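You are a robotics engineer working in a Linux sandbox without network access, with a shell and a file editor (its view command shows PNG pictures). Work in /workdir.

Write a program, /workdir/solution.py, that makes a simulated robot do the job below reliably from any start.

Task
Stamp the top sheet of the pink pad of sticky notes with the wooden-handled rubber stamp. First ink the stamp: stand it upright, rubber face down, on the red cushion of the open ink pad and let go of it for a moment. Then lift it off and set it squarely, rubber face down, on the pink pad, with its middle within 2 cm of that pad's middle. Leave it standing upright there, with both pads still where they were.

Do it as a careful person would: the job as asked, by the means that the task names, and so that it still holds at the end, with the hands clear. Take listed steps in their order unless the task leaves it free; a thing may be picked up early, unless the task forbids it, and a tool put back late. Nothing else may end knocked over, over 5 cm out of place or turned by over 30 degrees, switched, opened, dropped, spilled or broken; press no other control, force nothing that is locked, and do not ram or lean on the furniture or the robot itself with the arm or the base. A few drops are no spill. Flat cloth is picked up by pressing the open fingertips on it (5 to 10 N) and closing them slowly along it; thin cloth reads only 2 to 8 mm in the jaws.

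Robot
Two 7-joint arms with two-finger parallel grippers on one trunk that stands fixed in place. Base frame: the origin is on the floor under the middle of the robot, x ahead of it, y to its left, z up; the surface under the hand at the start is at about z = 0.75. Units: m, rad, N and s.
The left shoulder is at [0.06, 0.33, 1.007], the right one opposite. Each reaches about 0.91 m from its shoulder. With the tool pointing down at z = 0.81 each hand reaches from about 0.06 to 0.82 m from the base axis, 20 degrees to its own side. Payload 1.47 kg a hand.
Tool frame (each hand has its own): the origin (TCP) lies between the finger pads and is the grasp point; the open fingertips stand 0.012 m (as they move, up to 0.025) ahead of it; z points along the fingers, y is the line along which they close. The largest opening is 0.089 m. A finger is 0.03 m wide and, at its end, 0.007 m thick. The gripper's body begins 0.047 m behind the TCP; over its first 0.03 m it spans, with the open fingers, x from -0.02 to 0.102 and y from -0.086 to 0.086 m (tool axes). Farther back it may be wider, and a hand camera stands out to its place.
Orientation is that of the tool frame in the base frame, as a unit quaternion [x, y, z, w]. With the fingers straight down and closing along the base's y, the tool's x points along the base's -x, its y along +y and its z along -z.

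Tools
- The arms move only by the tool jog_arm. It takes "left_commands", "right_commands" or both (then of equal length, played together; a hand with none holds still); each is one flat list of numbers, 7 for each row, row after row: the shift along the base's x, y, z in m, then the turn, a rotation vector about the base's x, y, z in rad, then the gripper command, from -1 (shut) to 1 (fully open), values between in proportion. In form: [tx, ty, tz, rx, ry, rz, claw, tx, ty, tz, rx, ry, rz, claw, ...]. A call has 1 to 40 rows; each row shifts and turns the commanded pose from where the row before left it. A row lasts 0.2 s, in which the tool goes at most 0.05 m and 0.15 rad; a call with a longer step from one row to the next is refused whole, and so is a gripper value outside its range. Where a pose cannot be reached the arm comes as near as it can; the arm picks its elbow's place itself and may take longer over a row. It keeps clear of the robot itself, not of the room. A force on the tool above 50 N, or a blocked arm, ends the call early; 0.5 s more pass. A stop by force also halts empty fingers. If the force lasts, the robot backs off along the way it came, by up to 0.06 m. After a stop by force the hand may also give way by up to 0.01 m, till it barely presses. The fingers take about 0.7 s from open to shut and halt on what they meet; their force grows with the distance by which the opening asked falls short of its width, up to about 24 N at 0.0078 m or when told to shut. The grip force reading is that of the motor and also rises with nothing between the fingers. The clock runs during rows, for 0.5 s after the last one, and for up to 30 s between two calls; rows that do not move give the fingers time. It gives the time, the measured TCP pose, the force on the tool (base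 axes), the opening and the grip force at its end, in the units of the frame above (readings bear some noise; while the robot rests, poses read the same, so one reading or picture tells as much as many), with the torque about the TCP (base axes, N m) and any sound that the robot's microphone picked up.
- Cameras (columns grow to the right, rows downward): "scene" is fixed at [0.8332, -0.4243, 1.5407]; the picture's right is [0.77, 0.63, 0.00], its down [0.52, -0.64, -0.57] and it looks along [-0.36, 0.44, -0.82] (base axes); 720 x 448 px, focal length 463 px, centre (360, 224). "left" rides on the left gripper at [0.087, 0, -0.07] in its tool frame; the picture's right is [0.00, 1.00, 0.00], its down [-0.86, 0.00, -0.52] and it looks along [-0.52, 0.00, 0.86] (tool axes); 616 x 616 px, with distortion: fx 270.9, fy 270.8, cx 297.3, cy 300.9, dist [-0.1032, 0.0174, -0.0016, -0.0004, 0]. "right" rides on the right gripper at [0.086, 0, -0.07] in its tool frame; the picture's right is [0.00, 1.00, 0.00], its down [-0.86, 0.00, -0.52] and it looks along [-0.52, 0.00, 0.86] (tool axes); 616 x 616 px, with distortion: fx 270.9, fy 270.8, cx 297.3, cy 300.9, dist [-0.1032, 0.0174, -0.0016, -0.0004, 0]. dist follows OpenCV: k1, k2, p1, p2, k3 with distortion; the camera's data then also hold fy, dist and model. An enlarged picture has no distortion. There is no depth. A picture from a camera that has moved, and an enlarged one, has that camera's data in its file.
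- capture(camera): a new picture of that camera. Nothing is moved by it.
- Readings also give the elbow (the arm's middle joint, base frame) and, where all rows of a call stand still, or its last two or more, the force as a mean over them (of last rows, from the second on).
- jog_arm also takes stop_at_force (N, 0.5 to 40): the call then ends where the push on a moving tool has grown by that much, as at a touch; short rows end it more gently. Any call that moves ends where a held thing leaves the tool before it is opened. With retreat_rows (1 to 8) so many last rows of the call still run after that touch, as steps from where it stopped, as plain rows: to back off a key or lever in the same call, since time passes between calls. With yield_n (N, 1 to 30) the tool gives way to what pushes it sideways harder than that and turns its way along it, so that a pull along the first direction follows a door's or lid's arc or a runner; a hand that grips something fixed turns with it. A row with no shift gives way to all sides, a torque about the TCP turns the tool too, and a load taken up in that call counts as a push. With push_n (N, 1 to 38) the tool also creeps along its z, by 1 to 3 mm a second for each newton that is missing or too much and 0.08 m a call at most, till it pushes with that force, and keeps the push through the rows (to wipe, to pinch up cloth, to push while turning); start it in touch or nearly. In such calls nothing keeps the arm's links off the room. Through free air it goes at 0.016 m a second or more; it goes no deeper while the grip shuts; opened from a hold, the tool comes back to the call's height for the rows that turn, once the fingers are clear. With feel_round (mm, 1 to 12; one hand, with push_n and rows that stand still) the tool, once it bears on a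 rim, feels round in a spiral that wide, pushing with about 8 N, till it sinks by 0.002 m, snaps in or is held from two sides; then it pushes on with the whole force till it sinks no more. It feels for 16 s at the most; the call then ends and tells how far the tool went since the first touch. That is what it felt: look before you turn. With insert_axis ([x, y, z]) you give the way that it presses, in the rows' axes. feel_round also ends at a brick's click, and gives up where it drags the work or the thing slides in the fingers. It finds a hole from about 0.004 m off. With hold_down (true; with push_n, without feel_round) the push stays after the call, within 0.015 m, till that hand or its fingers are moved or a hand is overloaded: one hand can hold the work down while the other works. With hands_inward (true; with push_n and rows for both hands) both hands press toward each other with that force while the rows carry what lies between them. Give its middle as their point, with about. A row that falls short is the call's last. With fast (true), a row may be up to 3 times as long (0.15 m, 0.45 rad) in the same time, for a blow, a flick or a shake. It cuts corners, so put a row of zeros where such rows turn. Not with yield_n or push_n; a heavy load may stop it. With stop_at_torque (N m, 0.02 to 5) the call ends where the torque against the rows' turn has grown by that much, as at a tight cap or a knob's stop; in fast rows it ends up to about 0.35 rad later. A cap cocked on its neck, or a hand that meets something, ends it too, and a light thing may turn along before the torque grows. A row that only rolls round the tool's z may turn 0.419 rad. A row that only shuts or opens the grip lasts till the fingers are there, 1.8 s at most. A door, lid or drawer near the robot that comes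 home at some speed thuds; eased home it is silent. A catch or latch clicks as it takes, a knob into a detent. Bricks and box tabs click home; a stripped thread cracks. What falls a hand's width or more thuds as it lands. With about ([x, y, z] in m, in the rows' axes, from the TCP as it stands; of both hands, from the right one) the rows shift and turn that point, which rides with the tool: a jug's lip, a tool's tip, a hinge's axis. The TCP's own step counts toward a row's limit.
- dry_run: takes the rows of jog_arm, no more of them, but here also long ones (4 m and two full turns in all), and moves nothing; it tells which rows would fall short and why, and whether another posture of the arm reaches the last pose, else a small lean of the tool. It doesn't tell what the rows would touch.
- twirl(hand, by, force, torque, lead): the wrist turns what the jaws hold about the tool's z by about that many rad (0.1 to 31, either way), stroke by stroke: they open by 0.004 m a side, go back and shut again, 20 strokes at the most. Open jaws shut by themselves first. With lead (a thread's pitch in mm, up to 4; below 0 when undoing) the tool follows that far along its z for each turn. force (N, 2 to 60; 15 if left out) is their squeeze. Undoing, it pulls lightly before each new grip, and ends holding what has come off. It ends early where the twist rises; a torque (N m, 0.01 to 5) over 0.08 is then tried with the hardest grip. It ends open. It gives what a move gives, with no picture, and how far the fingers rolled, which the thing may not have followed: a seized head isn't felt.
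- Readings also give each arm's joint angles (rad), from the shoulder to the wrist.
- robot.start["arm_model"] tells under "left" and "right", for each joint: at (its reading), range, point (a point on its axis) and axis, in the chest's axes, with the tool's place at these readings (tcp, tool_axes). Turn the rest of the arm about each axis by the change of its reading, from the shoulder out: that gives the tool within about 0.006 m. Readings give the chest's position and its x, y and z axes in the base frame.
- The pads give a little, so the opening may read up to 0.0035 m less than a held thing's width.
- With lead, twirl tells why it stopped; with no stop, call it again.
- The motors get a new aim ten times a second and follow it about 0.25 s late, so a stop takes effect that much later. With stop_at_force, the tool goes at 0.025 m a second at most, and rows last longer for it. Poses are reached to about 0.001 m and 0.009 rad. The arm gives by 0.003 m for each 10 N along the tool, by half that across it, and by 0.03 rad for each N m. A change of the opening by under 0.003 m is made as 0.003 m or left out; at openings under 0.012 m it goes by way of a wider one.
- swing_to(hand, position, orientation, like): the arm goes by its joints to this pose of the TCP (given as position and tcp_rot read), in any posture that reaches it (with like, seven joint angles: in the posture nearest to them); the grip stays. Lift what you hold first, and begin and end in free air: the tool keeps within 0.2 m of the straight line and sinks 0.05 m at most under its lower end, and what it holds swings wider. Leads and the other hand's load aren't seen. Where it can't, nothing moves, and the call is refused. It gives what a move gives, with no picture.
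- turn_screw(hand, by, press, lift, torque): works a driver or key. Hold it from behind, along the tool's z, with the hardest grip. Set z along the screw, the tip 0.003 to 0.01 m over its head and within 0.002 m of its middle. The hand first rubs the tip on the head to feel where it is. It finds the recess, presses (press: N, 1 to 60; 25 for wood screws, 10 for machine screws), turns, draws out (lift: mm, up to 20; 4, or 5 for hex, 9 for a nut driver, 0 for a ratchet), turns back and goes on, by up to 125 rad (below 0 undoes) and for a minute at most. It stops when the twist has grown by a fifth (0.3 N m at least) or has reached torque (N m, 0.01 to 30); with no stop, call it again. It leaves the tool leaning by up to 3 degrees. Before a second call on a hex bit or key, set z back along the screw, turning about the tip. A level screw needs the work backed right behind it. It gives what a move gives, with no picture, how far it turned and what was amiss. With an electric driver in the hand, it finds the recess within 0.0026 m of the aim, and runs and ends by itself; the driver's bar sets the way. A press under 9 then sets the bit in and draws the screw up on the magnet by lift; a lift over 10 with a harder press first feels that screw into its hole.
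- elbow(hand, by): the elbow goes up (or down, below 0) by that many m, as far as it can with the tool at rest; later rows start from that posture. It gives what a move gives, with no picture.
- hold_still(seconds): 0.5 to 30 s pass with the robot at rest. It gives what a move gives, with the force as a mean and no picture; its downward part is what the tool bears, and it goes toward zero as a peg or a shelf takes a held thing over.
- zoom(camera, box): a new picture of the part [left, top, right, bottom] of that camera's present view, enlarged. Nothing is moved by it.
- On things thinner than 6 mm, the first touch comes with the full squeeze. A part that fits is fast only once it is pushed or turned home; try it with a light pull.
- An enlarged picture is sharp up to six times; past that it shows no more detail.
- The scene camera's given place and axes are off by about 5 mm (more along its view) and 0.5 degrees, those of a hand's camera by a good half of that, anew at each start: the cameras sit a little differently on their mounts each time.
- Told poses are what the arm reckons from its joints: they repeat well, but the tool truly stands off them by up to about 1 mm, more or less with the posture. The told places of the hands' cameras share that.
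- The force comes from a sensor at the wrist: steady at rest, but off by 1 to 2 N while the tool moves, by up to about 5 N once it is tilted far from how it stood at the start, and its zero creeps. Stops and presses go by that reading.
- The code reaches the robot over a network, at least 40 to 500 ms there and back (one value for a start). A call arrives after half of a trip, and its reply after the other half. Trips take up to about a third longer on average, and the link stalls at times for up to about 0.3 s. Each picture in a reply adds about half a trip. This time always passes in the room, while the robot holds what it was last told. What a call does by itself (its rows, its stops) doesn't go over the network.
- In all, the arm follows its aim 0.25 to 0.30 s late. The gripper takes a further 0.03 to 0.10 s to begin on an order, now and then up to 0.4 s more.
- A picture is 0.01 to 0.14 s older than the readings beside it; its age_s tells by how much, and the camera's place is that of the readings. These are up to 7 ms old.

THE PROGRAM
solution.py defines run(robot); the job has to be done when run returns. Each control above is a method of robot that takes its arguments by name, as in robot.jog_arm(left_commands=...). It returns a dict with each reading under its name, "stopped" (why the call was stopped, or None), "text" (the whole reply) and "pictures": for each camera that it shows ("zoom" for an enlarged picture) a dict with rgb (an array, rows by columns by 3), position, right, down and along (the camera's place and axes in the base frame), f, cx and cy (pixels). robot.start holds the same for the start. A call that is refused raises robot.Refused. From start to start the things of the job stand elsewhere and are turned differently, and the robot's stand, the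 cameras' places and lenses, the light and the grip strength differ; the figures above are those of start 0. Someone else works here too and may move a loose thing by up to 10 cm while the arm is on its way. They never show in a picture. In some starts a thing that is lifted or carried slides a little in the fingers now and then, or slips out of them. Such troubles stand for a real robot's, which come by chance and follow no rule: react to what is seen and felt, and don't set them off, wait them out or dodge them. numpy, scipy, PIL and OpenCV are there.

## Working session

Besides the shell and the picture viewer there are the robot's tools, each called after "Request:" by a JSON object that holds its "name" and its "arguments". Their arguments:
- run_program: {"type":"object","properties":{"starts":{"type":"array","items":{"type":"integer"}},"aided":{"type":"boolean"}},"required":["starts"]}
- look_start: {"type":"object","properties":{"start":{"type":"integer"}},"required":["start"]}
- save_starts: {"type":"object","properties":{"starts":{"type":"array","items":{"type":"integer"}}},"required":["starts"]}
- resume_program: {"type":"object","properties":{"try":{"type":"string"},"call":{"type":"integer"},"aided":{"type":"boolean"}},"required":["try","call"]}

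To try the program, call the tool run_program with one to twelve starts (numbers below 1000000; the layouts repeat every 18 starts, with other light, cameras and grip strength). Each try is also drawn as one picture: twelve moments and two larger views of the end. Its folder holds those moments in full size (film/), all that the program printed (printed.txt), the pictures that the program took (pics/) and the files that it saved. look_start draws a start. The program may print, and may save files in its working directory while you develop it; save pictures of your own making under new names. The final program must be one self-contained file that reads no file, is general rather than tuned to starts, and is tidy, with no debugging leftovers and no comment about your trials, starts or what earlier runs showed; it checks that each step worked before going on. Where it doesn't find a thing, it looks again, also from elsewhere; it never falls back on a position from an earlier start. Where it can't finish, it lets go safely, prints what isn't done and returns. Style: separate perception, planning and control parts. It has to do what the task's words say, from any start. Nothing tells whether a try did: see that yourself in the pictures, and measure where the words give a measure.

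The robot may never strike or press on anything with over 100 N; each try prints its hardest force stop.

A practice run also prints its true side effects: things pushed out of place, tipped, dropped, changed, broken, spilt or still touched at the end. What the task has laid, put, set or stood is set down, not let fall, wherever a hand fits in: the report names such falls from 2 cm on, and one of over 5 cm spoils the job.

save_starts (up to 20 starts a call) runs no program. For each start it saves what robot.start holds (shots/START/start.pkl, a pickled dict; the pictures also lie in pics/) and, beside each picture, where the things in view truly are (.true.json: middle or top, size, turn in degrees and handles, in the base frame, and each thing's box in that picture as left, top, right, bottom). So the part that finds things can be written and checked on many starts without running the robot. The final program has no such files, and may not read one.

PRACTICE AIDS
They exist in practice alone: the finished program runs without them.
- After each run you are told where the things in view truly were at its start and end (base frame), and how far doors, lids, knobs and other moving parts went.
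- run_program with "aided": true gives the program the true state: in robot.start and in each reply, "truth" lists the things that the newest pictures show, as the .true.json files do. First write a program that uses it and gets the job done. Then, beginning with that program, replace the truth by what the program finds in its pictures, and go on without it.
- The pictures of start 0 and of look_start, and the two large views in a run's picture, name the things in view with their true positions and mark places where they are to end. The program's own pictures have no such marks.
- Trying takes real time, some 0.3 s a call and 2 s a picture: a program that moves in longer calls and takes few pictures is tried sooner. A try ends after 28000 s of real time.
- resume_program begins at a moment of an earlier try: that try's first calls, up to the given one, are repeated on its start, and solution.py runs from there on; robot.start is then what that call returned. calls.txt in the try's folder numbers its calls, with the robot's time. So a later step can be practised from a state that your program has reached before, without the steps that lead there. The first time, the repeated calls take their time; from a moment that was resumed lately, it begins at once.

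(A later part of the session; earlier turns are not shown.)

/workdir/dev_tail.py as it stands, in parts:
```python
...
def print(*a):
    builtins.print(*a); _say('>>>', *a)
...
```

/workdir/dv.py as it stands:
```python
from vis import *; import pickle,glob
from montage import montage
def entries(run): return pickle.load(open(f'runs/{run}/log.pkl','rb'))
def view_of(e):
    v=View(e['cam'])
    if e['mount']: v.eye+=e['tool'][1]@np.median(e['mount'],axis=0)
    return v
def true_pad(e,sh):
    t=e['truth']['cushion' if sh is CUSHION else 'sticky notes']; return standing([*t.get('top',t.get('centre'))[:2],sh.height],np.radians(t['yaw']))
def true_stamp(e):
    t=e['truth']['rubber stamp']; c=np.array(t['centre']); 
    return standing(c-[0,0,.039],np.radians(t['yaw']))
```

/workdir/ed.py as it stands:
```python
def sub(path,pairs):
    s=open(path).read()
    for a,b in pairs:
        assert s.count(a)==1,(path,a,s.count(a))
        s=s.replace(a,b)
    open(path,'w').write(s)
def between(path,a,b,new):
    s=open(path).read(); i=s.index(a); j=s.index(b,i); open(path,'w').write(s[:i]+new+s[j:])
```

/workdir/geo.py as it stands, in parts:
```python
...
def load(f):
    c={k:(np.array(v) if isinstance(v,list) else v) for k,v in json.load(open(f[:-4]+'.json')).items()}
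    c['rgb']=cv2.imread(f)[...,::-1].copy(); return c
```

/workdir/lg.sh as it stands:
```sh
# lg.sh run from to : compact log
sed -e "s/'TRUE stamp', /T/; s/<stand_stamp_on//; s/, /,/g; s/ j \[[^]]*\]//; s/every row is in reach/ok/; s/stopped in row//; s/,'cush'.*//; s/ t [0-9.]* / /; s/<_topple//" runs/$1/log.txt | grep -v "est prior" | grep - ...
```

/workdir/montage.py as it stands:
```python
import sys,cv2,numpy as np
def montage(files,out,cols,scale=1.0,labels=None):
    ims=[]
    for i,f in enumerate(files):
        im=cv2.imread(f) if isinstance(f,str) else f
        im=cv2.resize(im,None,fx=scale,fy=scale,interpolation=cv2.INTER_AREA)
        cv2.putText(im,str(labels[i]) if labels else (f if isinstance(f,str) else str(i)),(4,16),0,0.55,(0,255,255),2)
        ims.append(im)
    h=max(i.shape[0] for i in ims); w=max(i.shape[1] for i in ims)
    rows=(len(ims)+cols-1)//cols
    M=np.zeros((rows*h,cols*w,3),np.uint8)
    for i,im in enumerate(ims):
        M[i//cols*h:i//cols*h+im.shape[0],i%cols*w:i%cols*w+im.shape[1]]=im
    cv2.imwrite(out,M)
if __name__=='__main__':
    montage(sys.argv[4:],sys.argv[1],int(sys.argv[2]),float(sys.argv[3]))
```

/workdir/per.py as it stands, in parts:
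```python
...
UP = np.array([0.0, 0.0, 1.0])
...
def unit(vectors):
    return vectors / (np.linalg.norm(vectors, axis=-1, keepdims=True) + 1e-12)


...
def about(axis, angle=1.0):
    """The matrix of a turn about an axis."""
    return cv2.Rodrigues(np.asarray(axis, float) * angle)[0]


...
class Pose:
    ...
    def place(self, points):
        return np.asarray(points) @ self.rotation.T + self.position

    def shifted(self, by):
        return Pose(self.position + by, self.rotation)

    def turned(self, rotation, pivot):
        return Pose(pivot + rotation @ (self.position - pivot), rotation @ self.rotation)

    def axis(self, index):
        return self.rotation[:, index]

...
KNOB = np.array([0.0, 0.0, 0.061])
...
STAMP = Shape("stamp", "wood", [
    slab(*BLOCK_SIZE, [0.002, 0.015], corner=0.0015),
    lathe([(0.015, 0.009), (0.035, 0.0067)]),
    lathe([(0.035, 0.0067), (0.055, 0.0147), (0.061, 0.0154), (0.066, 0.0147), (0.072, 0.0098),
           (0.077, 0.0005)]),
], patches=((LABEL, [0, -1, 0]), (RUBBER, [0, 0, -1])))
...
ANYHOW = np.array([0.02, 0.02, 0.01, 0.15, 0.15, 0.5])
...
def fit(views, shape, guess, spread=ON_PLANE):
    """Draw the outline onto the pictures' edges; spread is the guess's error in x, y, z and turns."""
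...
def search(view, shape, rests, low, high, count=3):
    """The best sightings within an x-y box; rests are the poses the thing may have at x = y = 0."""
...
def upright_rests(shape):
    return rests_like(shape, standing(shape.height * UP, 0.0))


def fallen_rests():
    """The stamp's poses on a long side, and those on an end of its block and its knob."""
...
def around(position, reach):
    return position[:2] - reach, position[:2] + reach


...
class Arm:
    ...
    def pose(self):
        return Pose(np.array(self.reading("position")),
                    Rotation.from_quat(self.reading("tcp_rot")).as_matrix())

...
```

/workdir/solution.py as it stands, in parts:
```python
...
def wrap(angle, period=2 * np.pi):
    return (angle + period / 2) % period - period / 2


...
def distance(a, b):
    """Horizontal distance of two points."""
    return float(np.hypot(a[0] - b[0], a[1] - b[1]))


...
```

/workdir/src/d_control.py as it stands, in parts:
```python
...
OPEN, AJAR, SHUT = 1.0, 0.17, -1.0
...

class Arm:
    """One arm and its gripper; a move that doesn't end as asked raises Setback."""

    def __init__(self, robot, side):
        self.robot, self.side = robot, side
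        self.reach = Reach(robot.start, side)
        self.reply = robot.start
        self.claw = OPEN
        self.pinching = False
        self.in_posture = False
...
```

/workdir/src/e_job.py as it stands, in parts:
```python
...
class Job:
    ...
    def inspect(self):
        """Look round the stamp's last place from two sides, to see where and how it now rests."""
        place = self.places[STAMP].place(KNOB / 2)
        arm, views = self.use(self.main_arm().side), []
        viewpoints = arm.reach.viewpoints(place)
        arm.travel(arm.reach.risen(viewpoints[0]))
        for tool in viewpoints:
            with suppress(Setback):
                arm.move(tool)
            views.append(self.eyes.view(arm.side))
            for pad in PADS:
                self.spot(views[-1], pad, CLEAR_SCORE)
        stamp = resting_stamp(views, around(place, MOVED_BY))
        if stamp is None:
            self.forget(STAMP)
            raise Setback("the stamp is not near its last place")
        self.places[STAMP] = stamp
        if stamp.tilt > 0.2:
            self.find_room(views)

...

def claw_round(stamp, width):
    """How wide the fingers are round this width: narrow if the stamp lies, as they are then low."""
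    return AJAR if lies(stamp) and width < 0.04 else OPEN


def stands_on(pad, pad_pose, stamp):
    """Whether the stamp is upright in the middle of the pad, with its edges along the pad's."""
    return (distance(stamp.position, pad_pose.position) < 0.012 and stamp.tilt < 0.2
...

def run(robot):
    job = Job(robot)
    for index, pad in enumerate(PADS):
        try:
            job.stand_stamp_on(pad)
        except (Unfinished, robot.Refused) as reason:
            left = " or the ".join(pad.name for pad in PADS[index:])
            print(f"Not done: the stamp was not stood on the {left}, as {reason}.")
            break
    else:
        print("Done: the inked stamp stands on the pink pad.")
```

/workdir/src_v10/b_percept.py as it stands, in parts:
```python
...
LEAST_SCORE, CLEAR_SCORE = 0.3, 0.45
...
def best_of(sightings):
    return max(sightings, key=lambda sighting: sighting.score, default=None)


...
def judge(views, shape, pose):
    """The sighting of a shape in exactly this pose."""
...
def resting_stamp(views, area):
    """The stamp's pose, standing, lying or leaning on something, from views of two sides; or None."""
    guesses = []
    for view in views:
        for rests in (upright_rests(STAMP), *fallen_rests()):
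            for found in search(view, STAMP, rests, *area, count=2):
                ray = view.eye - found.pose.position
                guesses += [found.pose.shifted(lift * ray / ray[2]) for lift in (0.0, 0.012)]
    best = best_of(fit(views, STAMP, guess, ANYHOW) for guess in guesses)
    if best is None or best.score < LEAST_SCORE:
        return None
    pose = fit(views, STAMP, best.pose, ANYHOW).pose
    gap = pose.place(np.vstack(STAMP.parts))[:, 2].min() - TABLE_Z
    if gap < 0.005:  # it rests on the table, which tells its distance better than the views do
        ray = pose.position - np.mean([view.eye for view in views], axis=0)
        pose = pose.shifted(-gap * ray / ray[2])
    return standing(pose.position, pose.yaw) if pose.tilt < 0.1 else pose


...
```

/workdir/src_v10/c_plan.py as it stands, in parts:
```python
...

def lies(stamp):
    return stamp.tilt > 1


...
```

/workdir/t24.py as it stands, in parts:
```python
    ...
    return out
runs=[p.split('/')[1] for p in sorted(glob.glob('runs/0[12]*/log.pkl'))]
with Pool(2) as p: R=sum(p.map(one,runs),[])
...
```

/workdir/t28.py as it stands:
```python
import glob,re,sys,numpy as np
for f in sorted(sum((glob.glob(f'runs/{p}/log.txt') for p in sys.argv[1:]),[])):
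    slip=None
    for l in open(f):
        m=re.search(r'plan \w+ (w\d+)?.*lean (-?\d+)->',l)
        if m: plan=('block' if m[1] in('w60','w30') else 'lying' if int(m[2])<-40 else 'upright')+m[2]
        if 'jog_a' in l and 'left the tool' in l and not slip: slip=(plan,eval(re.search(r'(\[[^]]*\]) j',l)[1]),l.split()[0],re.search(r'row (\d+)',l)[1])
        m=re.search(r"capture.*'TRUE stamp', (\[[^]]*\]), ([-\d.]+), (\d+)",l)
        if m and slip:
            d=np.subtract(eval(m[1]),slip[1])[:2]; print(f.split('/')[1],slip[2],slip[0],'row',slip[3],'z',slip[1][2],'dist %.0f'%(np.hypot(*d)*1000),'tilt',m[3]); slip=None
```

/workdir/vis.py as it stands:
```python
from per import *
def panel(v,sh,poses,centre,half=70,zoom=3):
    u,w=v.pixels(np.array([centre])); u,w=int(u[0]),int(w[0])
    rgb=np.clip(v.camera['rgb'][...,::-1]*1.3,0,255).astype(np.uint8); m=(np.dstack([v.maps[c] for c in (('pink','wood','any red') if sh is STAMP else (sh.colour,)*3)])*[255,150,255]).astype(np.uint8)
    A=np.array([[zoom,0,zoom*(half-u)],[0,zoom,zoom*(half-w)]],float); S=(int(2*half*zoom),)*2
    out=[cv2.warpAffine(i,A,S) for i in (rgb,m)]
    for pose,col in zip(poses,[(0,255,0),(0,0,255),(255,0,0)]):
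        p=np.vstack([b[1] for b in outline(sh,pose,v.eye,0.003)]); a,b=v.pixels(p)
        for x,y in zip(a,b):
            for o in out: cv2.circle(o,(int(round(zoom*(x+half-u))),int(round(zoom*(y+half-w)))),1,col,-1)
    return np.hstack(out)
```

```bash
cd /workdir; python3 t28.py '024*'; echo; grep -h "jog_a" runs/024*/log.txt | awk '{for(i=1;i<=NF;i++) if($i=="open" && $(i+1)>0.02 && $(i+1)<0.07 && $(i+2)>1 && $(i+2)<20) print $(i+2)}' | sort -n | awk '{a[NR]=$1} END{print NR, a[1], a[int(NR*.05)], a[int(NR/2)], a[NR]}'; grep -h "jog_a . holds\|holds<" runs/024*/log.txt | wc -l; for s in 209 249 260 213; do echo == $s; sh lg.sh 024_start$s 1 900 | grep -E "LAID|plan|>>>|check_hold|est held" | uniq | sed 's/  */ /g; s/capture right check_hold//; s/wind.*//' | awk '/plan/{if(p) next} {p=/plan/; print}' | sed -n '/LAID/,$p' | cut -c1-100; done
```

```text
024_start209 36 block5 row 6 z 0.852 dist 30 tilt 89
024_start209 81 upright10 row 13 z 0.858 dist 81 tilt 0
024_start212 12 upright15 row 3 z 0.857 dist 2 tilt 0
024_start212 54 lying-65 row 3 z 0.856 dist 3 tilt 0
024_start213 14 upright10 row 15 z 0.857 dist 64 tilt 0
024_start249 87 upright10 row 12 z 0.858 dist 58 tilt 0

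131 6.8 7.1 10.3 15.6
0
== 209
=========== LAID
>>> Trying again: laid
 plan right w60 crowded 1 heading 100 lean 5->5 
>>> Trying again: the fallen stamp needs another grip
 plan right w31 crowded 0 heading -170 lean -65->25 
61 <hover_over (T[0.51,0.2,0.832],7.0,6,[0.511,0.198,0.854]
 est held stamp [0.509,0.201,0.794] yaw 5 tilt 1 ERR [-1,1,1] -2
65 <put_on (T[0.508,0.197,0.804],9.0,3,[0.508,0.196,0.825]
 est held stamp [0.507,0.196,0.766] yaw 8 tilt 0 ERR [-2,-1,1] -1
 plan right w31 crowded 0 heading 100 lean 10->10 
>>> Trying again: 13 (right hand): the held thing left the tool; the commanded pose is now the measu
 plan right w31 crowded 0 heading -140 lean 10->10 
102 <hover_over (T[0.588,-0.22,0.834],23.0,0,[0.588,-0.22,0.856]
 est held stamp [0.589,-0.221,0.794] yaw 22 tilt 0 ERR [1,-1,-1] -1
106 <put_on (T[0.588,-0.218,0.799],23.0,0,[0.588,-0.218,0.821]
 est held stamp [0.588,-0.219,0.759] yaw 22 tilt 0 ERR [1,-1,-1] -1
>>> Done: the inked stamp stands on the pink pad.
== 249
=========== LAID
>>> Trying again: laid
 plan right w30 crowded 0 heading -30 lean 0->0 
>>> Trying again: the fallen stamp needs another grip
 plan right w31 crowded 0 heading -150 lean -65->40 
67 <hover_over (T[0.522,0.045,0.829],1.0,4,[0.523,0.044,0.851]
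 est held stamp [0.519,0.046,0.791] yaw -0 tilt 0 ERR [-3,1,1] -1
71 <put_on (T[0.522,0.045,0.803],4.0,0,[0.522,0.045,0.825]
 est held stamp [0.521,0.046,0.766] yaw 2 tilt 0 ERR [-1,1,2] -2
 plan right w31 crowded 0 heading -0 lean 10->10 
>>> Trying again: 12 (right hand): the held thing left the tool; the commanded pose is now the measu
 plan right w31 crowded 0 heading -150 lean 10->10 
108 <hover_over (T[0.624,-0.421,0.833],39.0,0,[0.624,-0.421,0.855]
 est held stamp [0.623,-0.422,0.794] yaw 39 tilt 0 ERR [-1,-1,0] -0
112 <put_on (T[0.625,-0.421,0.799],42.0,0,[0.625,-0.421,0.821]
 est held stamp [0.624,-0.422,0.759] yaw 46 tilt 0 ERR [-1,-1,-1] 4
>>> Done: the inked stamp stands on the pink pad.
== 260
=========== LAID
>>> Trying again: laid
 plan right w31 crowded 0 heading -120 lean -65->34 
70 <hover_over (T[0.772,-0.272,0.832],-142.0,2,[0.772,-0.273,0.854]
 est held stamp [0.77,-0.272,0.794] yaw -144 tilt 0 ERR [-2,0,1] -2
74 <put_on (T[0.773,-0.269,0.8],-139.0,2,[0.773,-0.27,0.821]
 est held stamp [0.773,-0.27,0.762] yaw -139 tilt 0 ERR [0,-1,1] 0
>>> Done: the inked stamp stands on the pink pad.
== 213
=========== LAID
>>> Trying again: laid
 plan right w31 crowded 0 heading 120 lean -65->43 
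80 <hover_over (T[0.625,-0.421,0.831],-137.0,7,[0.626,-0.423,0.853]
 est held stamp [0.629,-0.419,0.794] yaw -141 tilt 0 ERR [4,2,2] -4
84 <put_on (T[0.623,-0.426,0.8],-133.0,7,[0.625,-0.428,0.822]
 est held stamp [0.627,-0.422,0.763] yaw -139 tilt 0 ERR [4,4,2] -6
>>> Done: the inked stamp stands on the pink pad.
```

```bash
cd /workdir; rm -rf src_v11; cp -r src src_v11; python3 - <<'E'
import glob,re,numpy as np
n=0
for f in sorted(glob.glob('runs/0[12]*/log.txt')):
    if f<'runs/013' or '020_start240' in f: continue
    cap=[]
    for l in open(f):
        if ' capture ' in l and 'inspect<' in l and 'find_room' not in l: cap.append(l.split()[0])
        m=re.search(r'est resting.* tilt (\d+) ERR.* knob err (\[.*\]) true tilt (\d+) score (.*)',l)
        if m:
            n+=1; e=np.linalg.norm(eval(m[2]))
            if e>7 or abs(int(m[1])-int(m[3]))>9 or 5<int(m[3])<80 or int(m[3])>112: print(f.split('/')[1],cap[-2],'tilt',m[1],'true',m[3],m[2],m[4])
        if 'est none resting' in l: print(f.split('/')[1],cap[-2],'none')
print(n)
E
```

```text
014_start205 39 tilt 79 true 79 [2, 0, 1] 0.67
014_start207 49 tilt 79 true 79 [1, 0, -1] 0.70
014_start210 41 tilt 100 true 109 [5, -1, -13] 0.46
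016_start209 28 tilt 80 true 89 [0, 2, 11] 0.48
016_start210 69 tilt 0 true 0 [6, 3, -5] 0.91
016_start216 39 tilt 72 true 74 [1, 1, 3] 0.65
016_start218 40 tilt 0 true 0 [4, -2, -8] 0.95
017_start226 9 none
018_start228 18 tilt 84 true 89 [-2, -1, 7] 0.60
020_start239 39 tilt 74 true 74 [0, -3, 0] 0.64
020_start241 101 tilt 87 true 89 [-3, 4, 5] 0.54
021_start244 21 tilt 75 true 79 [0, 0, 5] 0.64
021_start251 42 tilt 0 true 21 [-4, 1, 2] 0.37
022_start252 45 tilt 0 true 125 [-3, 13, 44] 0.30
022_start252 60 tilt 0 true 125 [-3, 16, 53] 0.34
160
```

```bash
cd /workdir; cat > t29.py <<'E'
from dv import *; import sys,time
for a in ('021_start251:42','022_start252:45','022_start252:60','014_start210:41','016_start209:28'):
    run,n=a.split(':'); E=[e for e in entries(run) if e['n'] in (int(n),int(n)+2)]; V=[view_of(e) for e in E]; t=E[1]['truth']['rubber stamp']
    area=around(np.array(t['centre'])+[.03,-.02,0],.13); ax=unit(np.subtract(t['handles'][0],t['centre']))
    def show(s): return '(%.2f t%.0f ax%.0f k%.0f)'%(s.score,np.degrees(s.pose.tilt),np.degrees(np.arccos(min(1,ax@s.pose.axis(2)))),1000*np.linalg.norm(s.pose.place(KNOB)-t['handles'][0]))
    t0=time.time(); G=[]
    for view in V:
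        for rests in (upright_rests(STAMP), *fallen_rests()):
            for found in search(view, STAMP, rests, *area, count=2):
                ray = view.eye - found.pose.position
                G += [found.pose.shifted(lift * ray / ray[2]) for lift in (0.0, 0.012)]
    S=sorted((fit(V,STAMP,g,ANYHOW) for g in G),key=lambda s:-s.score); t1=time.time()
    print(a,t['tilt'],len(S),*map(show,S[:5]))
    P=[s.pose.turned(about(axis,.35),s.pose.place(KNOB)) for s in S[:6] for axis in ([1,0,0],[-1,0,0],[0,1,0],[0,-1,0])]
    S2=sorted((fit(V,STAMP,g,ANYHOW) for g in P),key=lambda s:-s.score)
    print('    ->',*map(show,S2[:3]),'%.1f %.1f'%(t1-t0,time.time()-t1))
    # truth-initialised
    best=max((fit(V,STAMP,Pose(np.array(t['handles'][0])-R@KNOB,R),ANYHOW) for R in (about(unit(np.cross(UP,ax)),np.arccos(ax[2]))@about(UP,y) for y in np.arange(0,6.28,.3))),key=lambda s:s.score); print('    true',show(best))
E
python3 t29.py
```

```text
021_start251:42 21 24 (0.49 t1 ax23 k4) (0.48 t3 ax24 k4) (0.43 t4 ax21 k4) (0.42 t2 ax23 k4) (0.34 t110 ax131 k52)
    -> (0.63 t21 ax1 k4) (0.50 t18 ax9 k5) (0.43 t25 ax13 k5) 2.6 0.5
    true (0.77 t21 ax1 k4)
022_start252:45 125 22 (0.35 t106 ax19 k5) (0.33 t110 ax16 k5) (0.33 t106 ax41 k5) (0.31 t109 ax37 k5) (0.28 t2 ax125 k57)
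    -> (0.59 t125 ax1 k5) (0.59 t125 ax1 k5) (0.36 t85 ax41 k4) 3.1 0.6
    true (0.58 t124 ax2 k5)
022_start252:60 125 20 (0.43 t3 ax123 k59) (0.36 t1 ax125 k54) (0.36 t3 ax124 k54) (0.34 t87 ax39 k4) (0.34 t86 ax40 k5)
    -> (0.38 t60 ax65 k4) (0.37 t60 ax65 k4) (0.37 t85 ax42 k5) 3.1 0.6
    true (0.58 t124 ax3 k5)
014_start210:41 109 24 (0.52 t102 ax7 k10) (0.40 t104 ax5 k9) (0.34 t105 ax4 k11) (0.30 t86 ax23 k10) (0.30 t109 ax2 k9)
    -> (0.51 t104 ax5 k9) (0.49 t100 ax8 k10) (0.44 t103 ax6 k11) 4.3 0.7
    true (0.55 t103 ax6 k9)
016_start209:28 89 24 (0.63 t82 ax8 k3) (0.63 t82 ax8 k4) (0.63 t82 ax8 k4) (0.59 t89 ax1 k2) (0.40 t101 ax11 k3)
    -> (0.62 t78 ax12 k5) (0.61 t80 ax10 k5) (0.61 t80 ax10 k5) 4.5 0.4
    true (0.64 t84 ax6 k3)
```

```bash
cd /workdir; python3 - <<'E'
from ed import *
sub('src/b_percept.py',[
('''    best = best_of(fit(views, STAMP, guess, ANYHOW) for guess in guesses)
    if best is None''','''    fits = sorted((fit(views, STAMP, guess, ANYHOW) for guess in guesses), key=lambda found: -found.score)
    leaning = [found.pose.turned(about(axis, angle), found.pose.place(KNOB))
               for found in fits[:10] for axis in np.eye(3)[:2] for angle in (-0.35, 0.0, 0.35)]
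    best = best_of(fit(views, STAMP, guess, ANYHOW) for guess in leaning)
    if best is None''')])
E
sh build.sh; cat > t30.py <<'E'
from dv import *; import sys,time
from multiprocessing import Pool
def one(f):
    cv2.setNumThreads(1); out=[]
    E=[e for e in pickle.load(open(f,'rb')) if e['tag'].startswith('inspect')]
    for a,b in zip(E[::2],E[1::2]):
        t=b['truth']['rubber stamp']
        if t['centre'][2]<.5 or a['truth']['rubber stamp']['centre']!=t['centre'] or np.hypot(*(b['tool'][0][:2]-t['centre'][:2]))>.22: continue
        V=[view_of(a),view_of(b)]; s=resting_stamp(V,around(np.array(t['centre'])+[.03,-.02,0],.13)); ax=unit(np.subtract(t['handles'][0],t['centre']))
        out.append((f[5:-8],a['n'],t['tilt'],*((999,999,0,0) if s is None else (round(1000*np.linalg.norm(s.place(KNOB)-t['handles'][0])),round(np.degrees(np.arccos(min(1,ax@s.axis(2))))),round(np.degrees(s.tilt)),round(judge(V,STAMP,s).score,2)))))
    return out
with Pool(2) as p: R=sum(p.map(one,[f for f in sorted(glob.glob('runs/0[12]*/log.pkl')) if f>'runs/013'],1),[])
print(len(R),np.percentile([r[3:5] for r in R],[50,90,97],axis=0).tolist()); [print(r) for r in R if r[3]>8 or r[4]>9]
E
timeout 570 python3 t30.py
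```

```text
161 [[3.0, 2.0], [6.0, 5.0], [10.0, 7.199999999999989]]
('014_start209', 153, 89, 10, 4, 87, 0.44)
('016_start209', 17, 89, 15, 7, 83, 0.31)
('016_start209', 28, 89, 10, 9, 81, 0.5)
('016_start214', 19, 107, 7, 22, 87, 0.5)
('016_start218', 40, 0, 9, 0, 0, 0.95)
('017_start226', 9, 0, 999, 999, 0, 0)
('020_start236', 91, 89, 10, 2, 91, 0.39)
('021_start243', 57, 89, 10, 2, 88, 0.44)
('021_start250', 40, 89, 9, 4, 86, 0.53)
('022_start254', 18, 89, 9, 10, 80, 0.48)
```

```bash
cd /workdir; cp per.py per_new.py; cat src_v11/[a-e]_*.py > per.py; timeout 570 python3 t30.py; cp per_new.py per.py; rm per_new.py
```

```text
161 [[3.0, 2.0], [6.0, 5.0], [8.199999999999989, 11.999999999999886]]
('016_start209', 28, 89, 11, 10, 80, 0.5)
('016_start214', 19, 107, 6, 22, 87, 0.52)
('016_start218', 40, 0, 9, 0, 0, 0.95)
('017_start226', 9, 0, 999, 999, 0, 0)
('020_start236', 103, 89, 9, 6, 84, 0.45)
('021_start251', 42, 21, 5, 21, 0, 0.33)
('022_start252', 45, 125, 3, 20, 105, 0.34)
('022_start252', 60, 125, 60, 125, 0, 0.35)
```

```bash
cd /workdir; python3 - <<'E'
from ed import *
between('src/b_percept.py','    fits = sorted((fit(views','    pose = fit(views, STAMP, best.pose, ANYHOW).pose','''    if not guesses:
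        return None
    fits = sorted((fit(views, STAMP, guess, ANYHOW) for guess in guesses), key=lambda found: -found.score)
    propped = best_of(fit(views, STAMP, found.pose.turned(about(axis, 0.35), found.pose.place(KNOB)), ANYHOW)
                      for found in fits[:10] for axis in ([1, 0, 0], [-1, 0, 0], [0, 1, 0], [0, -1, 0]))
    best = propped if propped.score > fits[0].score + 0.1 else fits[0]
    if best.score < LEAST_SCORE:
        return None
''')
E
sed -n '/^def resting_stamp/,/^def held_stamp/p' src/b_percept.py; sh build.sh; timeout 570 python3 t30.py
```

```text
def resting_stamp(views, area):
    """The stamp's pose, standing, lying or leaning on something, from views of two sides; or None."""
    guesses = []
    for view in views:
        for rests in (upright_rests(STAMP), *fallen_rests()):
            for found in search(view, STAMP, rests, *area, count=2):
                ray = view.eye - found.pose.position
                guesses += [found.pose.shifted(lift * ray / ray[2]) for lift in (0.0, 0.012)]
    if not guesses:
        return None
    fits = sorted((fit(views, STAMP, guess, ANYHOW) for guess in guesses), key=lambda found: -found.score)
    propped = best_of(fit(views, STAMP, found.pose.turned(about(axis, 0.35), found.pose.place(KNOB)), ANYHOW)
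                      for found in fits[:10] for axis in ([1, 0, 0], [-1, 0, 0], [0, 1, 0], [0, -1, 0]))
    best = propped if propped.score > fits[0].score + 0.1 else fits[0]
    if best.score < LEAST_SCORE:
        return None
    pose = fit(views, STAMP, best.pose, ANYHOW).pose
    gap = pose.place(np.vstack(STAMP.parts))[:, 2].min() - TABLE_Z
    if gap < 0.005:  # it rests on the table, which tells its distance better than the views do
        ray = pose.position - np.mean([view.eye for view in views], axis=0)
        pose = pose.shifted(-gap * ray / ray[2])
    return standing(pose.position, pose.yaw) if pose.tilt < 0.1 else pose


def held_stamp(view, gripped, pinch_axis):
161 [[3.0, 2.0], [6.0, 5.0], [8.0, 6.199999999999989]]
('016_start209', 28, 89, 11, 10, 80, 0.5)
('016_start214', 19, 107, 6, 22, 87, 0.52)
('016_start218', 40, 0, 9, 0, 0, 0.95)
('017_start226', 9, 0, 999, 999, 0, 0)
('020_start236', 103, 89, 9, 6, 84, 0.45)
```

```bash
cd /workdir; python3 - <<'E'
from ed import *
sub('src/c_plan.py',[('''def lies(stamp):
    return stamp.tilt > 1
''','''def upright(stamp):
    return stamp.tilt < 0.2


def lies(stamp):
    return stamp.tilt > 1


def stands_on(pad, pad_pose, stamp):
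    """Whether the stamp is upright in the middle of the pad, with its edges along the pad's."""
    return (upright(stamp) and distance(stamp.position, pad_pose.position) < 0.012
            and abs(wrap(stamp.yaw - pad_pose.yaw, pad.period)) < 0.2)
''')])
s=open('src/e_job.py').read()
s=s.replace('if stamp.tilt > 0.2:','if not upright(stamp):')
a=s.index('def claw_round'); b=s.index('def run(robot)')
s=s[:a]+s[b:]
open('src/e_job.py','w').write(s)
sub('src/d_control.py',[('''class Arm:
''','''def claw_round(stamp, width):
    """How far the fingers open round this width: less if the stamp lies, as they are then low."""
    return AJAR if lies(stamp) and width < 0.04 else OPEN


class Arm:
''')])
E
sh build.sh; awk 'length>110{print FILENAME": "FNR}' solution.py; wc -l solution.py; python3 -m pyflakes solution.py 2>&1 | head; python3 - <<'E'
import ast,re
s=open('/workdir/solution.py').read(); t=ast.parse(s)
names=[n.name for n in ast.walk(t) if isinstance(n,(ast.FunctionDef,ast.ClassDef))]+[x.id for n in t.body if isinstance(n,ast.Assign) for tt in n.targets for x in ast.walk(tt) if isinstance(x,ast.Name)]
print([n for n in names if len(re.findall(r'\b'+n+r'\b',s))<2])
E
sed -n '/---- moving the stamp/,$p' src/e_job.py | head -50
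```

```text
1156 solution.py
python3.13: No module named pyflakes
['run', '__matmul__']
    # ---- moving the stamp

    def give_up_grasp(self, reason):
        self.bad_grasps.append(self.carry.grasp)
        raise Setback(reason)

    def hover_over_stamp(self, pad):
        """Bring a hand to the stamp, and plan the carry anew by what its camera shows from there."""
        self.carry = self.choose_carry(pad)
        for _ in range(5):
            self.arm.move(self.carry.way[0])
            if not self.spot_stamp(self.eyes.view(self.arm.side)):
                self.give_up_grasp("the stamp is not where it was seen")
            looked_from, former = self.arm.pose, self.carry
            self.carry = self.choose_carry(pad)
            if looked_from.near(self.carry.way[0], 0.03, 0.4):
                return
            if not self.carry.resembles(former):
                self.failed.append(former)  # so as not to go back and forth between two
        raise Setback("the stamp's place stays unsure")

    def stamp_at_fingers(self):
        """The stamp's pose as the hand sees it just before it grips."""
        stamp = self.places[STAMP]
        seen = fit([self.eyes.view(self.arm.side)], STAMP, stamp)
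        if lies(stamp) and seen.score < CLEAR_SCORE:
            return stamp  # its block may hide the rest
        if seen.score < LEAST_SCORE or distance(seen.pose.place(KNOB), stamp.place(KNOB)) > 0.01:
            self.give_up_grasp("the stamp is not between the fingers")
        return seen.pose if seen.support > 0.6 else stamp

    def pick_up(self, pad):
        self.hover_over_stamp(pad)
        arm, grasp, claw = self.arm, self.carry.grasp, claw_round(self.places[STAMP], self.carry.width)
        arm.move(backed_off(grasp))
        arm.grip(claw)
        if arm.move(grasp.shifted(0.03 * UP), grasp, step=0.005, stop_at_force=5):
            self.give_up_grasp("the fingers met something on their way to the stamp")
        stamp = self.stamp_at_fingers()
        arm.pinch()
        if not arm.holds(self.carry.width):
            arm.grip(claw)
            self.give_up_grasp("the fingers missed the stamp")
        held = arm.pose.inverse() @ stamp
        self.gripped = self.held = held.shifted(held.place(KNOB) * [0, -1, 0])  # the jaws centre it
        arm.move(carrying(arm.pose, self.held), step=0.015)

    def check_hold(self):
        """Make sure that the stamp is in the fingers and note how it sits there; gives the view."""
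        arm = self.arm
```

Request:
{"name": "run_program", "arguments": {"starts": [1000,1001,1002,1003,1004,1005,1006,1007,1008,1009,1010,1011]}}

```text
start 1000: the program ran to its end; ended at 96 s after 66 calls; force stops 0; side effects: none; picture: runs/025_start1000/film.png
truly, at the start (base frame, m): rubber stamp middle [0.525, -0.156, 0.789], turned -85.0 degrees; ink pad top [0.752, -0.089, 0.764], turned 152.0 degrees; sticky notes middle [0.732, -0.31, 0.755], turned 176.0 degrees; marker pen middle [0.515, -0.297, 0.759], turned -86.0 degrees; order card middle [0.718, 0.115, 0.75], its own corners [[0.685, 0.181, 0.75], [0.676, 0.054, 0.75], [0.751, 0.049, 0.75], [0.76, 0.176, 0.75]], 100% lying open; ink pad middle [0.735, -0.121, 0.758], turned 152.0 degrees
truly, at the end (base frame, m): rubber stamp middle [0.732, -0.308, 0.799], turned -93.0 degrees; ink pad top [0.752, -0.089, 0.764], turned 152.0 degrees; sticky notes middle [0.732, -0.31, 0.755], turned 176.0 degrees; ink pad middle [0.735, -0.121, 0.758], turned 152.0 degrees; marker pen middle [0.515, -0.297, 0.759], turned -86.0 degrees
Trying again: stopped in row 7 (right hand): the held thing left the tool; the commanded pose is now the measured one
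Done: the inked stamp stands on the pink pad.

start 1001: the program ran to its end; ended at 69 s after 44 calls; force stops 0; side effects: none; picture: runs/025_start1001/film.png
truly, at the start (base frame, m): rubber stamp middle [0.62, -0.12, 0.789], turned -85.0 degrees; ink pad top [0.508, 0.199, 0.764], turned -173.0 degrees; sticky notes middle [0.587, -0.221, 0.755], turned 113.0 degrees; order card middle [0.668, 0.165, 0.75], its own corners [[0.635, 0.231, 0.75], [0.626, 0.104, 0.75], [0.701, 0.099, 0.75], [0.71, 0.226, 0.75]], 100% lying open; ink pad middle [0.513, 0.163, 0.758], turned -173.0 degrees; marker pen middle [0.465, -0.124, 0.759], turned -86.0 degrees
truly, at the end (base frame, m): rubber stamp middle [0.585, -0.219, 0.799], turned -68.0 degrees; ink pad top [0.509, 0.199, 0.764], turned -173.0 degrees; sticky notes middle [0.587, -0.221, 0.755], turned 113.0 degrees; marker pen middle [0.465, -0.124, 0.759], turned -86.0 degrees; ink pad middle [0.513, 0.163, 0.758], turned -173.0 degrees; order card middle [0.668, 0.165, 0.75], its own corners [[0.635, 0.231, 0.75], [0.626, 0.104, 0.75], [0.701, 0.099, 0.75], [0.71, 0.226, 0.75]], 100% lying open
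Done: the inked stamp stands on the pink pad.

start 1002: the program ran to its end; ended at 66 s after 44 calls; force stops 0; side effects: none; picture: runs/025_start1002/film.png
truly, at the start (base frame, m): rubber stamp middle [0.632, -0.228, 0.789], turned -85.0 degrees; ink pad top [0.553, 0.136, 0.764], turned -57.0 degrees; sticky notes middle [0.677, -0.07, 0.755], turned -99.0 degrees; marker pen middle [0.515, -0.192, 0.759], turned -86.0 degrees; ink pad middle [0.583, 0.156, 0.758], turned -57.0 degrees; order card middle [0.718, 0.165, 0.75], its own corners [[0.685, 0.231, 0.75], [0.676, 0.104, 0.75], [0.751, 0.099, 0.75], [0.76, 0.226, 0.75]], 100% lying open
truly, at the end (base frame, m): rubber stamp middle [0.677, -0.069, 0.799], turned -99.0 degrees; ink pad top [0.553, 0.136, 0.764], turned -57.0 degrees; sticky notes middle [0.677, -0.07, 0.755], turned -99.0 degrees; marker pen middle [0.515, -0.192, 0.759], turned -86.0 degrees; ink pad middle [0.583, 0.156, 0.758], turned -57.0 degrees; order card middle [0.718, 0.165, 0.75], its own corners [[0.685, 0.231, 0.75], [0.676, 0.104, 0.75], [0.751, 0.099, 0.75], [0.76, 0.226, 0.75]], 100% lying open
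Done: the inked stamp stands on the pink pad.

start 1003: the program ran to its end; ended at 63 s after 44 calls; force stops 0; side effects: none; picture: runs/025_start1003/film.png
truly, at the start (base frame, m): rubber stamp middle [0.513, -0.055, 0.789], turned -85.0 degrees; ink pad top [0.601, 0.059, 0.764], turned 9.0 degrees; sticky notes middle [0.689, -0.281, 0.755], turned 52.0 degrees; ink pad middle [0.595, 0.095, 0.758], turned 9.0 degrees; marker pen middle [0.459, -0.07, 0.759], turned -86.0 degrees; order card middle [0.718, 0.165, 0.75], its own corners [[0.685, 0.231, 0.75], [0.676, 0.104, 0.75], [0.751, 0.099, 0.75], [0.76, 0.226, 0.75]], 100% lying open
truly, at the end (base frame, m): rubber stamp middle [0.688, -0.28, 0.799], turned -35.0 degrees; ink pad top [0.601, 0.059, 0.764], turned 9.0 degrees; sticky notes middle [0.689, -0.281, 0.755], turned 52.0 degrees; marker pen middle [0.459, -0.07, 0.759], turned -86.0 degrees; ink pad middle [0.595, 0.095, 0.758], turned 9.0 degrees
Done: the inked stamp stands on the pink pad.

start 1004: the program ran to its end; ended at 65 s after 44 calls; force stops 0; side effects: none; picture: runs/025_start1004/film.png
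truly, at the start (base frame, m): rubber stamp middle [0.668, -0.13, 0.789], turned -85.0 degrees; ink pad top [0.612, 0.13, 0.764], turned 36.0 degrees; sticky notes middle [0.82, -0.125, 0.755], turned -72.0 degrees; marker pen middle [0.565, -0.162, 0.759], turned -86.0 degrees; ink pad middle [0.59, 0.159, 0.758], turned 36.0 degrees; order card middle [0.768, 0.165, 0.75], its own corners [[0.735, 0.231, 0.75], [0.726, 0.104, 0.75], [0.801, 0.099, 0.75], [0.81, 0.226, 0.75]], 100% lying open
truly, at the end (base frame, m): rubber stamp middle [0.819, -0.129, 0.799], turned -168.0 degrees; ink pad top [0.612, 0.13, 0.764], turned 36.0 degrees; sticky notes middle [0.82, -0.125, 0.755], turned -72.0 degrees; marker pen middle [0.565, -0.162, 0.759], turned -86.0 degrees; order card middle [0.768, 0.165, 0.75], its own corners [[0.735, 0.231, 0.75], [0.726, 0.104, 0.75], [0.801, 0.099, 0.75], [0.81, 0.226, 0.75]], 100% lying open; ink pad middle [0.59, 0.159, 0.758], turned 36.0 degrees
Done: the inked stamp stands on the pink pad.

start 1005: the program ran to its end; ended at 67 s after 44 calls; force stops 0; side effects: none; picture: runs/025_start1005/film.png
truly, at the start (base frame, m): rubber stamp middle [0.566, -0.323, 0.789], turned -85.0 degrees; ink pad top [0.521, 0.046, 0.764], turned -177.0 degrees; sticky notes middle [0.624, -0.423, 0.755], turned 42.0 degrees; ink pad middle [0.523, 0.01, 0.758], turned -177.0 degrees; order card middle [0.718, 0.065, 0.75], its own corners [[0.685, 0.131, 0.75], [0.676, 0.004, 0.75], [0.751, -0.001, 0.75], [0.76, 0.126, 0.75]], 100% lying open; marker pen middle [0.515, -0.285, 0.759], turned -86.0 degrees
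truly, at the end (base frame, m): rubber stamp middle [0.625, -0.423, 0.799], turned 41.0 degrees; ink pad top [0.521, 0.046, 0.764], turned -177.0 degrees; sticky notes middle [0.624, -0.423, 0.755], turned 42.0 degrees; marker pen middle [0.515, -0.285, 0.759], turned -86.0 degrees
Done: the inked stamp stands on the pink pad.

start 1006: the program ran to its end; ended at 85 s after 47 calls; force stops 0; side effects: none; picture: runs/025_start1006/film.png
truly, at the start (base frame, m): rubber stamp middle [0.676, 0.076, 0.789], turned -85.0 degrees; ink pad top [0.559, 0.132, 0.764], turned -6.0 degrees; sticky notes middle [0.604, -0.144, 0.755], turned 101.0 degrees; ink pad middle [0.563, 0.168, 0.758], turned -6.0 degrees; marker pen middle [0.442, -0.07, 0.759], turned -86.0 degrees
truly, at the end (base frame, m): rubber stamp middle [0.6, -0.14, 0.799], turned 16.0 degrees; ink pad top [0.559, 0.132, 0.764], turned -6.0 degrees; sticky notes middle [0.604, -0.144, 0.755], turned 101.0 degrees; marker pen middle [0.442, -0.07, 0.759], turned -86.0 degrees; ink pad middle [0.563, 0.168, 0.758], turned -6.0 degrees; order card middle [0.768, 0.165, 0.75], its own corners [[0.735, 0.231, 0.75], [0.726, 0.104, 0.75], [0.801, 0.099, 0.75], [0.81, 0.226, 0.75]], 100% lying open
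Done: the inked stamp stands on the pink pad.

start 1007: the program ran to its end; ended at 67 s after 45 calls; force stops 0; side effects: none; picture: runs/025_start1007/film.png
truly, at the start (base frame, m): rubber stamp middle [0.599, -0.092, 0.789], turned -85.0 degrees; ink pad top [0.535, 0.101, 0.764], turned -138.0 degrees; sticky notes middle [0.689, -0.103, 0.755], turned -81.0 degrees; marker pen middle [0.515, -0.212, 0.759], turned -86.0 degrees; ink pad middle [0.559, 0.074, 0.758], turned -138.0 degrees; order card middle [0.718, 0.065, 0.75], its own corners [[0.685, 0.131, 0.75], [0.676, 0.004, 0.75], [0.751, -0.001, 0.75], [0.76, 0.126, 0.75]], 100% lying open
truly, at the end (base frame, m): rubber stamp middle [0.69, -0.104, 0.799], turned -170.0 degrees; ink pad top [0.535, 0.101, 0.764], turned -138.0 degrees; sticky notes middle [0.689, -0.103, 0.755], turned -81.0 degrees; order card middle [0.718, 0.065, 0.75], its own corners [[0.685, 0.131, 0.75], [0.676, 0.004, 0.75], [0.751, -0.001, 0.75], [0.76, 0.126, 0.75]], 100% lying open; marker pen middle [0.515, -0.212, 0.759], turned -86.0 degrees; ink pad middle [0.559, 0.074, 0.758], turned -138.0 degrees
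Done: the inked stamp stands on the pink pad.

start 1008: the program ran to its end; ended at 66 s after 44 calls; force stops 0; side effects: none; picture: runs/025_start1008/film.png
truly, at the start (base frame, m): rubber stamp middle [0.581, -0.066, 0.789], turned -85.0 degrees; ink pad top [0.535, 0.1, 0.764], turned -45.0 degrees; sticky notes middle [0.769, -0.144, 0.755], turned -160.0 degrees; ink pad middle [0.561, 0.126, 0.758], turned -45.0 degrees; marker pen middle [0.515, -0.162, 0.759], turned -86.0 degrees; order card middle [0.718, 0.165, 0.75], its own corners [[0.685, 0.231, 0.75], [0.676, 0.104, 0.75], [0.751, 0.099, 0.75], [0.76, 0.226, 0.75]], 100% lying open
truly, at the end (base frame, m): rubber stamp middle [0.769, -0.143, 0.799], turned -70.0 degrees; ink pad top [0.535, 0.1, 0.764], turned -45.0 degrees; sticky notes middle [0.769, -0.144, 0.755], turned -160.0 degrees; marker pen middle [0.515, -0.162, 0.759], turned -86.0 degrees; order card middle [0.718, 0.165, 0.75], its own corners [[0.685, 0.231, 0.75], [0.676, 0.104, 0.75], [0.751, 0.099, 0.75], [0.76, 0.226, 0.75]], 100% lying open; ink pad middle [0.561, 0.126, 0.758], turned -45.0 degrees
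Done: the inked stamp stands on the pink pad.

start 1009: the program ran to its end; ended at 61 s after 44 calls; force stops 0; side effects: none; picture: runs/025_start1009/film.png
truly, at the start (base frame, m): rubber stamp middle [0.517, -0.083, 0.789], turned -85.0 degrees; ink pad top [0.543, 0.13, 0.764], turned 76.0 degrees; sticky notes middle [0.645, -0.119, 0.755], turned -140.0 degrees; ink pad middle [0.508, 0.139, 0.758], turned 76.0 degrees; order card middle [0.668, 0.115, 0.75], its own corners [[0.635, 0.181, 0.75], [0.626, 0.054, 0.75], [0.701, 0.049, 0.75], [0.71, 0.176, 0.75]], 100% lying open; marker pen middle [0.399, -0.12, 0.759], turned -86.0 degrees
truly, at the end (base frame, m): rubber stamp middle [0.643, -0.12, 0.799], turned -138.0 degrees; ink pad top [0.543, 0.13, 0.764], turned 76.0 degrees; sticky notes middle [0.645, -0.119, 0.755], turned -140.0 degrees; order card middle [0.668, 0.115, 0.75], its own corners [[0.635, 0.181, 0.75], [0.626, 0.054, 0.75], [0.701, 0.049, 0.75], [0.71, 0.176, 0.75]], 100% lying open; marker pen middle [0.399, -0.12, 0.759], turned -86.0 degrees; ink pad middle [0.508, 0.139, 0.758], turned 76.0 degrees
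Done: the inked stamp stands on the pink pad.

start 1010: the program ran to its end; ended at 188 s after 113 calls; force stops 0; side effects: none; picture: runs/025_start1010/film.png
truly, at the start (base frame, m): rubber stamp middle [0.608, 0.014, 0.789], turned -85.0 degrees; ink pad top [0.486, 0.079, 0.764], turned -164.0 degrees; sticky notes middle [0.595, -0.279, 0.755], turned -23.0 degrees; ink pad middle [0.496, 0.044, 0.758], turned -164.0 degrees; marker pen middle [0.381, -0.12, 0.759], turned -86.0 degrees; order card middle [0.668, 0.115, 0.75], its own corners [[0.635, 0.181, 0.75], [0.626, 0.054, 0.75], [0.701, 0.049, 0.75], [0.71, 0.176, 0.75]], 100% lying open
truly, at the end (base frame, m): rubber stamp middle [0.593, -0.278, 0.799], turned -114.0 degrees; ink pad top [0.486, 0.079, 0.764], turned -164.0 degrees; sticky notes middle [0.595, -0.279, 0.755], turned -23.0 degrees; marker pen middle [0.381, -0.12, 0.759], turned -86.0 degrees; ink pad middle [0.496, 0.044, 0.758], turned -164.0 degrees; order card middle [0.668, 0.115, 0.75], its own corners [[0.635, 0.181, 0.75], [0.626, 0.054, 0.75], [0.701, 0.049, 0.75], [0.71, 0.176, 0.75]], 100% lying open
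Trying again: stopped in row 7 (right hand): the held thing left the tool; the commanded pose is now the measured one
Trying again: the fallen stamp needs another grip
Trying again: stopped in row 12 (right hand): the held thing left the tool; the commanded pose is now the measured one
Done: the inked stamp stands on the pink pad.

start 1011: the program ran to its end; ended at 66 s after 44 calls; force stops 0; side effects: none; picture: runs/025_start1011/film.png
truly, at the start (base frame, m): rubber stamp middle [0.698, 0.026, 0.789], turned -85.0 degrees; ink pad top [0.619, 0.178, 0.764], turned 110.0 degrees; sticky notes middle [0.579, -0.282, 0.755], turned 118.0 degrees; marker pen middle [0.432, -0.07, 0.759], turned -86.0 degrees; ink pad middle [0.585, 0.166, 0.758], turned 110.0 degrees; order card middle [0.718, 0.165, 0.75], its own corners [[0.685, 0.231, 0.75], [0.676, 0.104, 0.75], [0.751, 0.099, 0.75], [0.76, 0.226, 0.75]], 100% lying open
truly, at the end (base frame, m): rubber stamp middle [0.58, -0.279, 0.799], turned -148.0 degrees; ink pad top [0.619, 0.178, 0.764], turned 110.0 degrees; sticky notes middle [0.579, -0.282, 0.755], turned 118.0 degrees; marker pen middle [0.432, -0.07, 0.759], turned -86.0 degrees
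Done: the inked stamp stands on the pink pad.
```

View /workdir/runs/025_start1010/film.png

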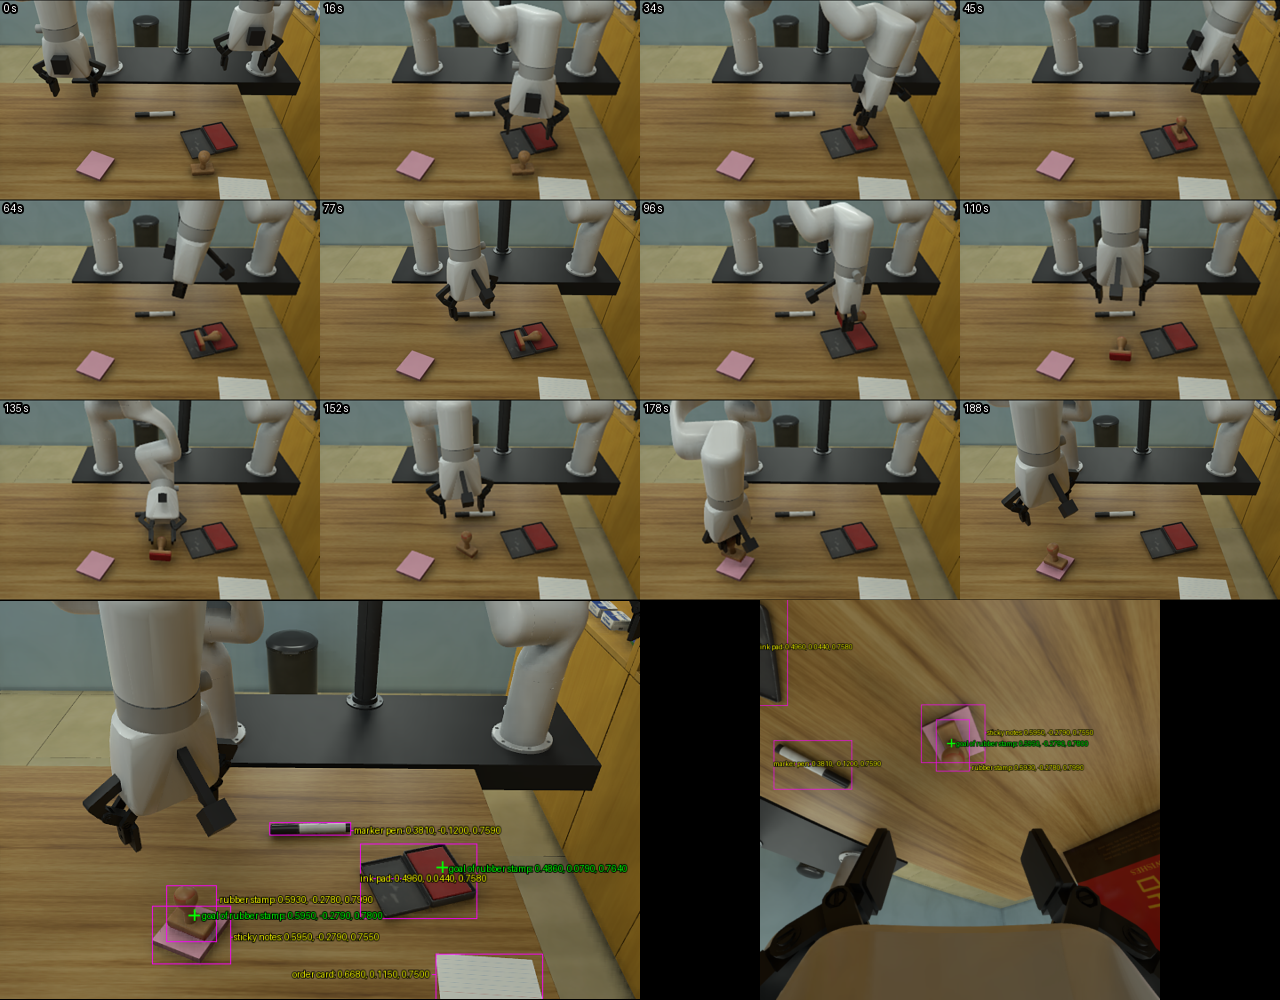

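```bash
cd /workdir; cut -c1-110 runs/025_start1001/calls.txt | head -48; ls runs/025_start1001/pics | grep png | tr '\n' ' '
```

```text
1 10.4 s swing_to
2 13.2 s swing_to
3 13.4 s dry_run
4 14.8 s jog_arm
5 14.9 s capture
6 15.8 s dry_run
7 16.7 s jog_arm
8 20.8 s jog_arm
9 21.0 s capture
10 22.7 s jog_arm
11 24.2 s jog_arm
12 25.6 s jog_arm
13 25.8 s dry_run
14 30.1 s jog_arm
15 30.3 s capture
16 31.7 s jog_arm
17 34.1 s jog_arm
18 35.0 s jog_arm
19 35.2 s capture
20 36.8 s jog_arm
21 38.5 s jog_arm
22 38.6 s capture
23 40.4 s jog_arm
24 40.8 s dry_run
25 42.0 s jog_arm
26 42.3 s capture
27 43.2 s dry_run
28 44.1 s jog_arm
29 48.4 s jog_arm
30 48.6 s capture
31 50.4 s jog_arm
32 51.8 s jog_arm
33 52.9 s jog_arm
34 53.1 s dry_run
35 57.7 s jog_arm
36 57.9 s capture
37 59.3 s jog_arm
38 61.9 s jog_arm
39 62.9 s jog_arm
40 63.0 s capture
41 65.3 s jog_arm
42 67.0 s jog_arm
43 67.2 s capture
44 68.9 s jog_arm
000_left.png 000_right.png 000_scene.png 006_right.png 012_right.png 019_right.png 023_right.png 027_right.png 032_right.png 037_right.png 044_right.png 049_right.png 052_right.png 
```

```bash
cd /workdir; cat > t31.py <<'E'
import glob,sys,cv2,re,numpy as np
from montage import montage
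ims=[];lab=[]
for d in sorted(glob.glob(f'runs/{sys.argv[1]}')):
    calls=[l.split()[3] for l in open(d+'/calls.txt')]; pics=sorted(p for p in glob.glob(d+'/pics/*.png') if '/000_' not in p)
    caps=[i for i,c in enumerate(calls) if c=='capture']; assert len(caps)==len(pics),(d,len(caps),len(pics))
    J='jog_arm'; C='capture'
    hits=[k for k,i in enumerate(caps) if calls[i-6:i]==[J,J,J,C,J,J]]
    for k in (hits[0],hits[-1]):
        im=cv2.imread(pics[k]); ims.append(cv2.resize(im[130:410,160:440],(200,200),interpolation=cv2.INTER_AREA)); lab.append(d[-4:]+' %d'%(caps[k]+1))
montage(ims,'pics/m.png',6,1,lab)
E
python3 t31.py '025_*'
```

```text
(no output)
```

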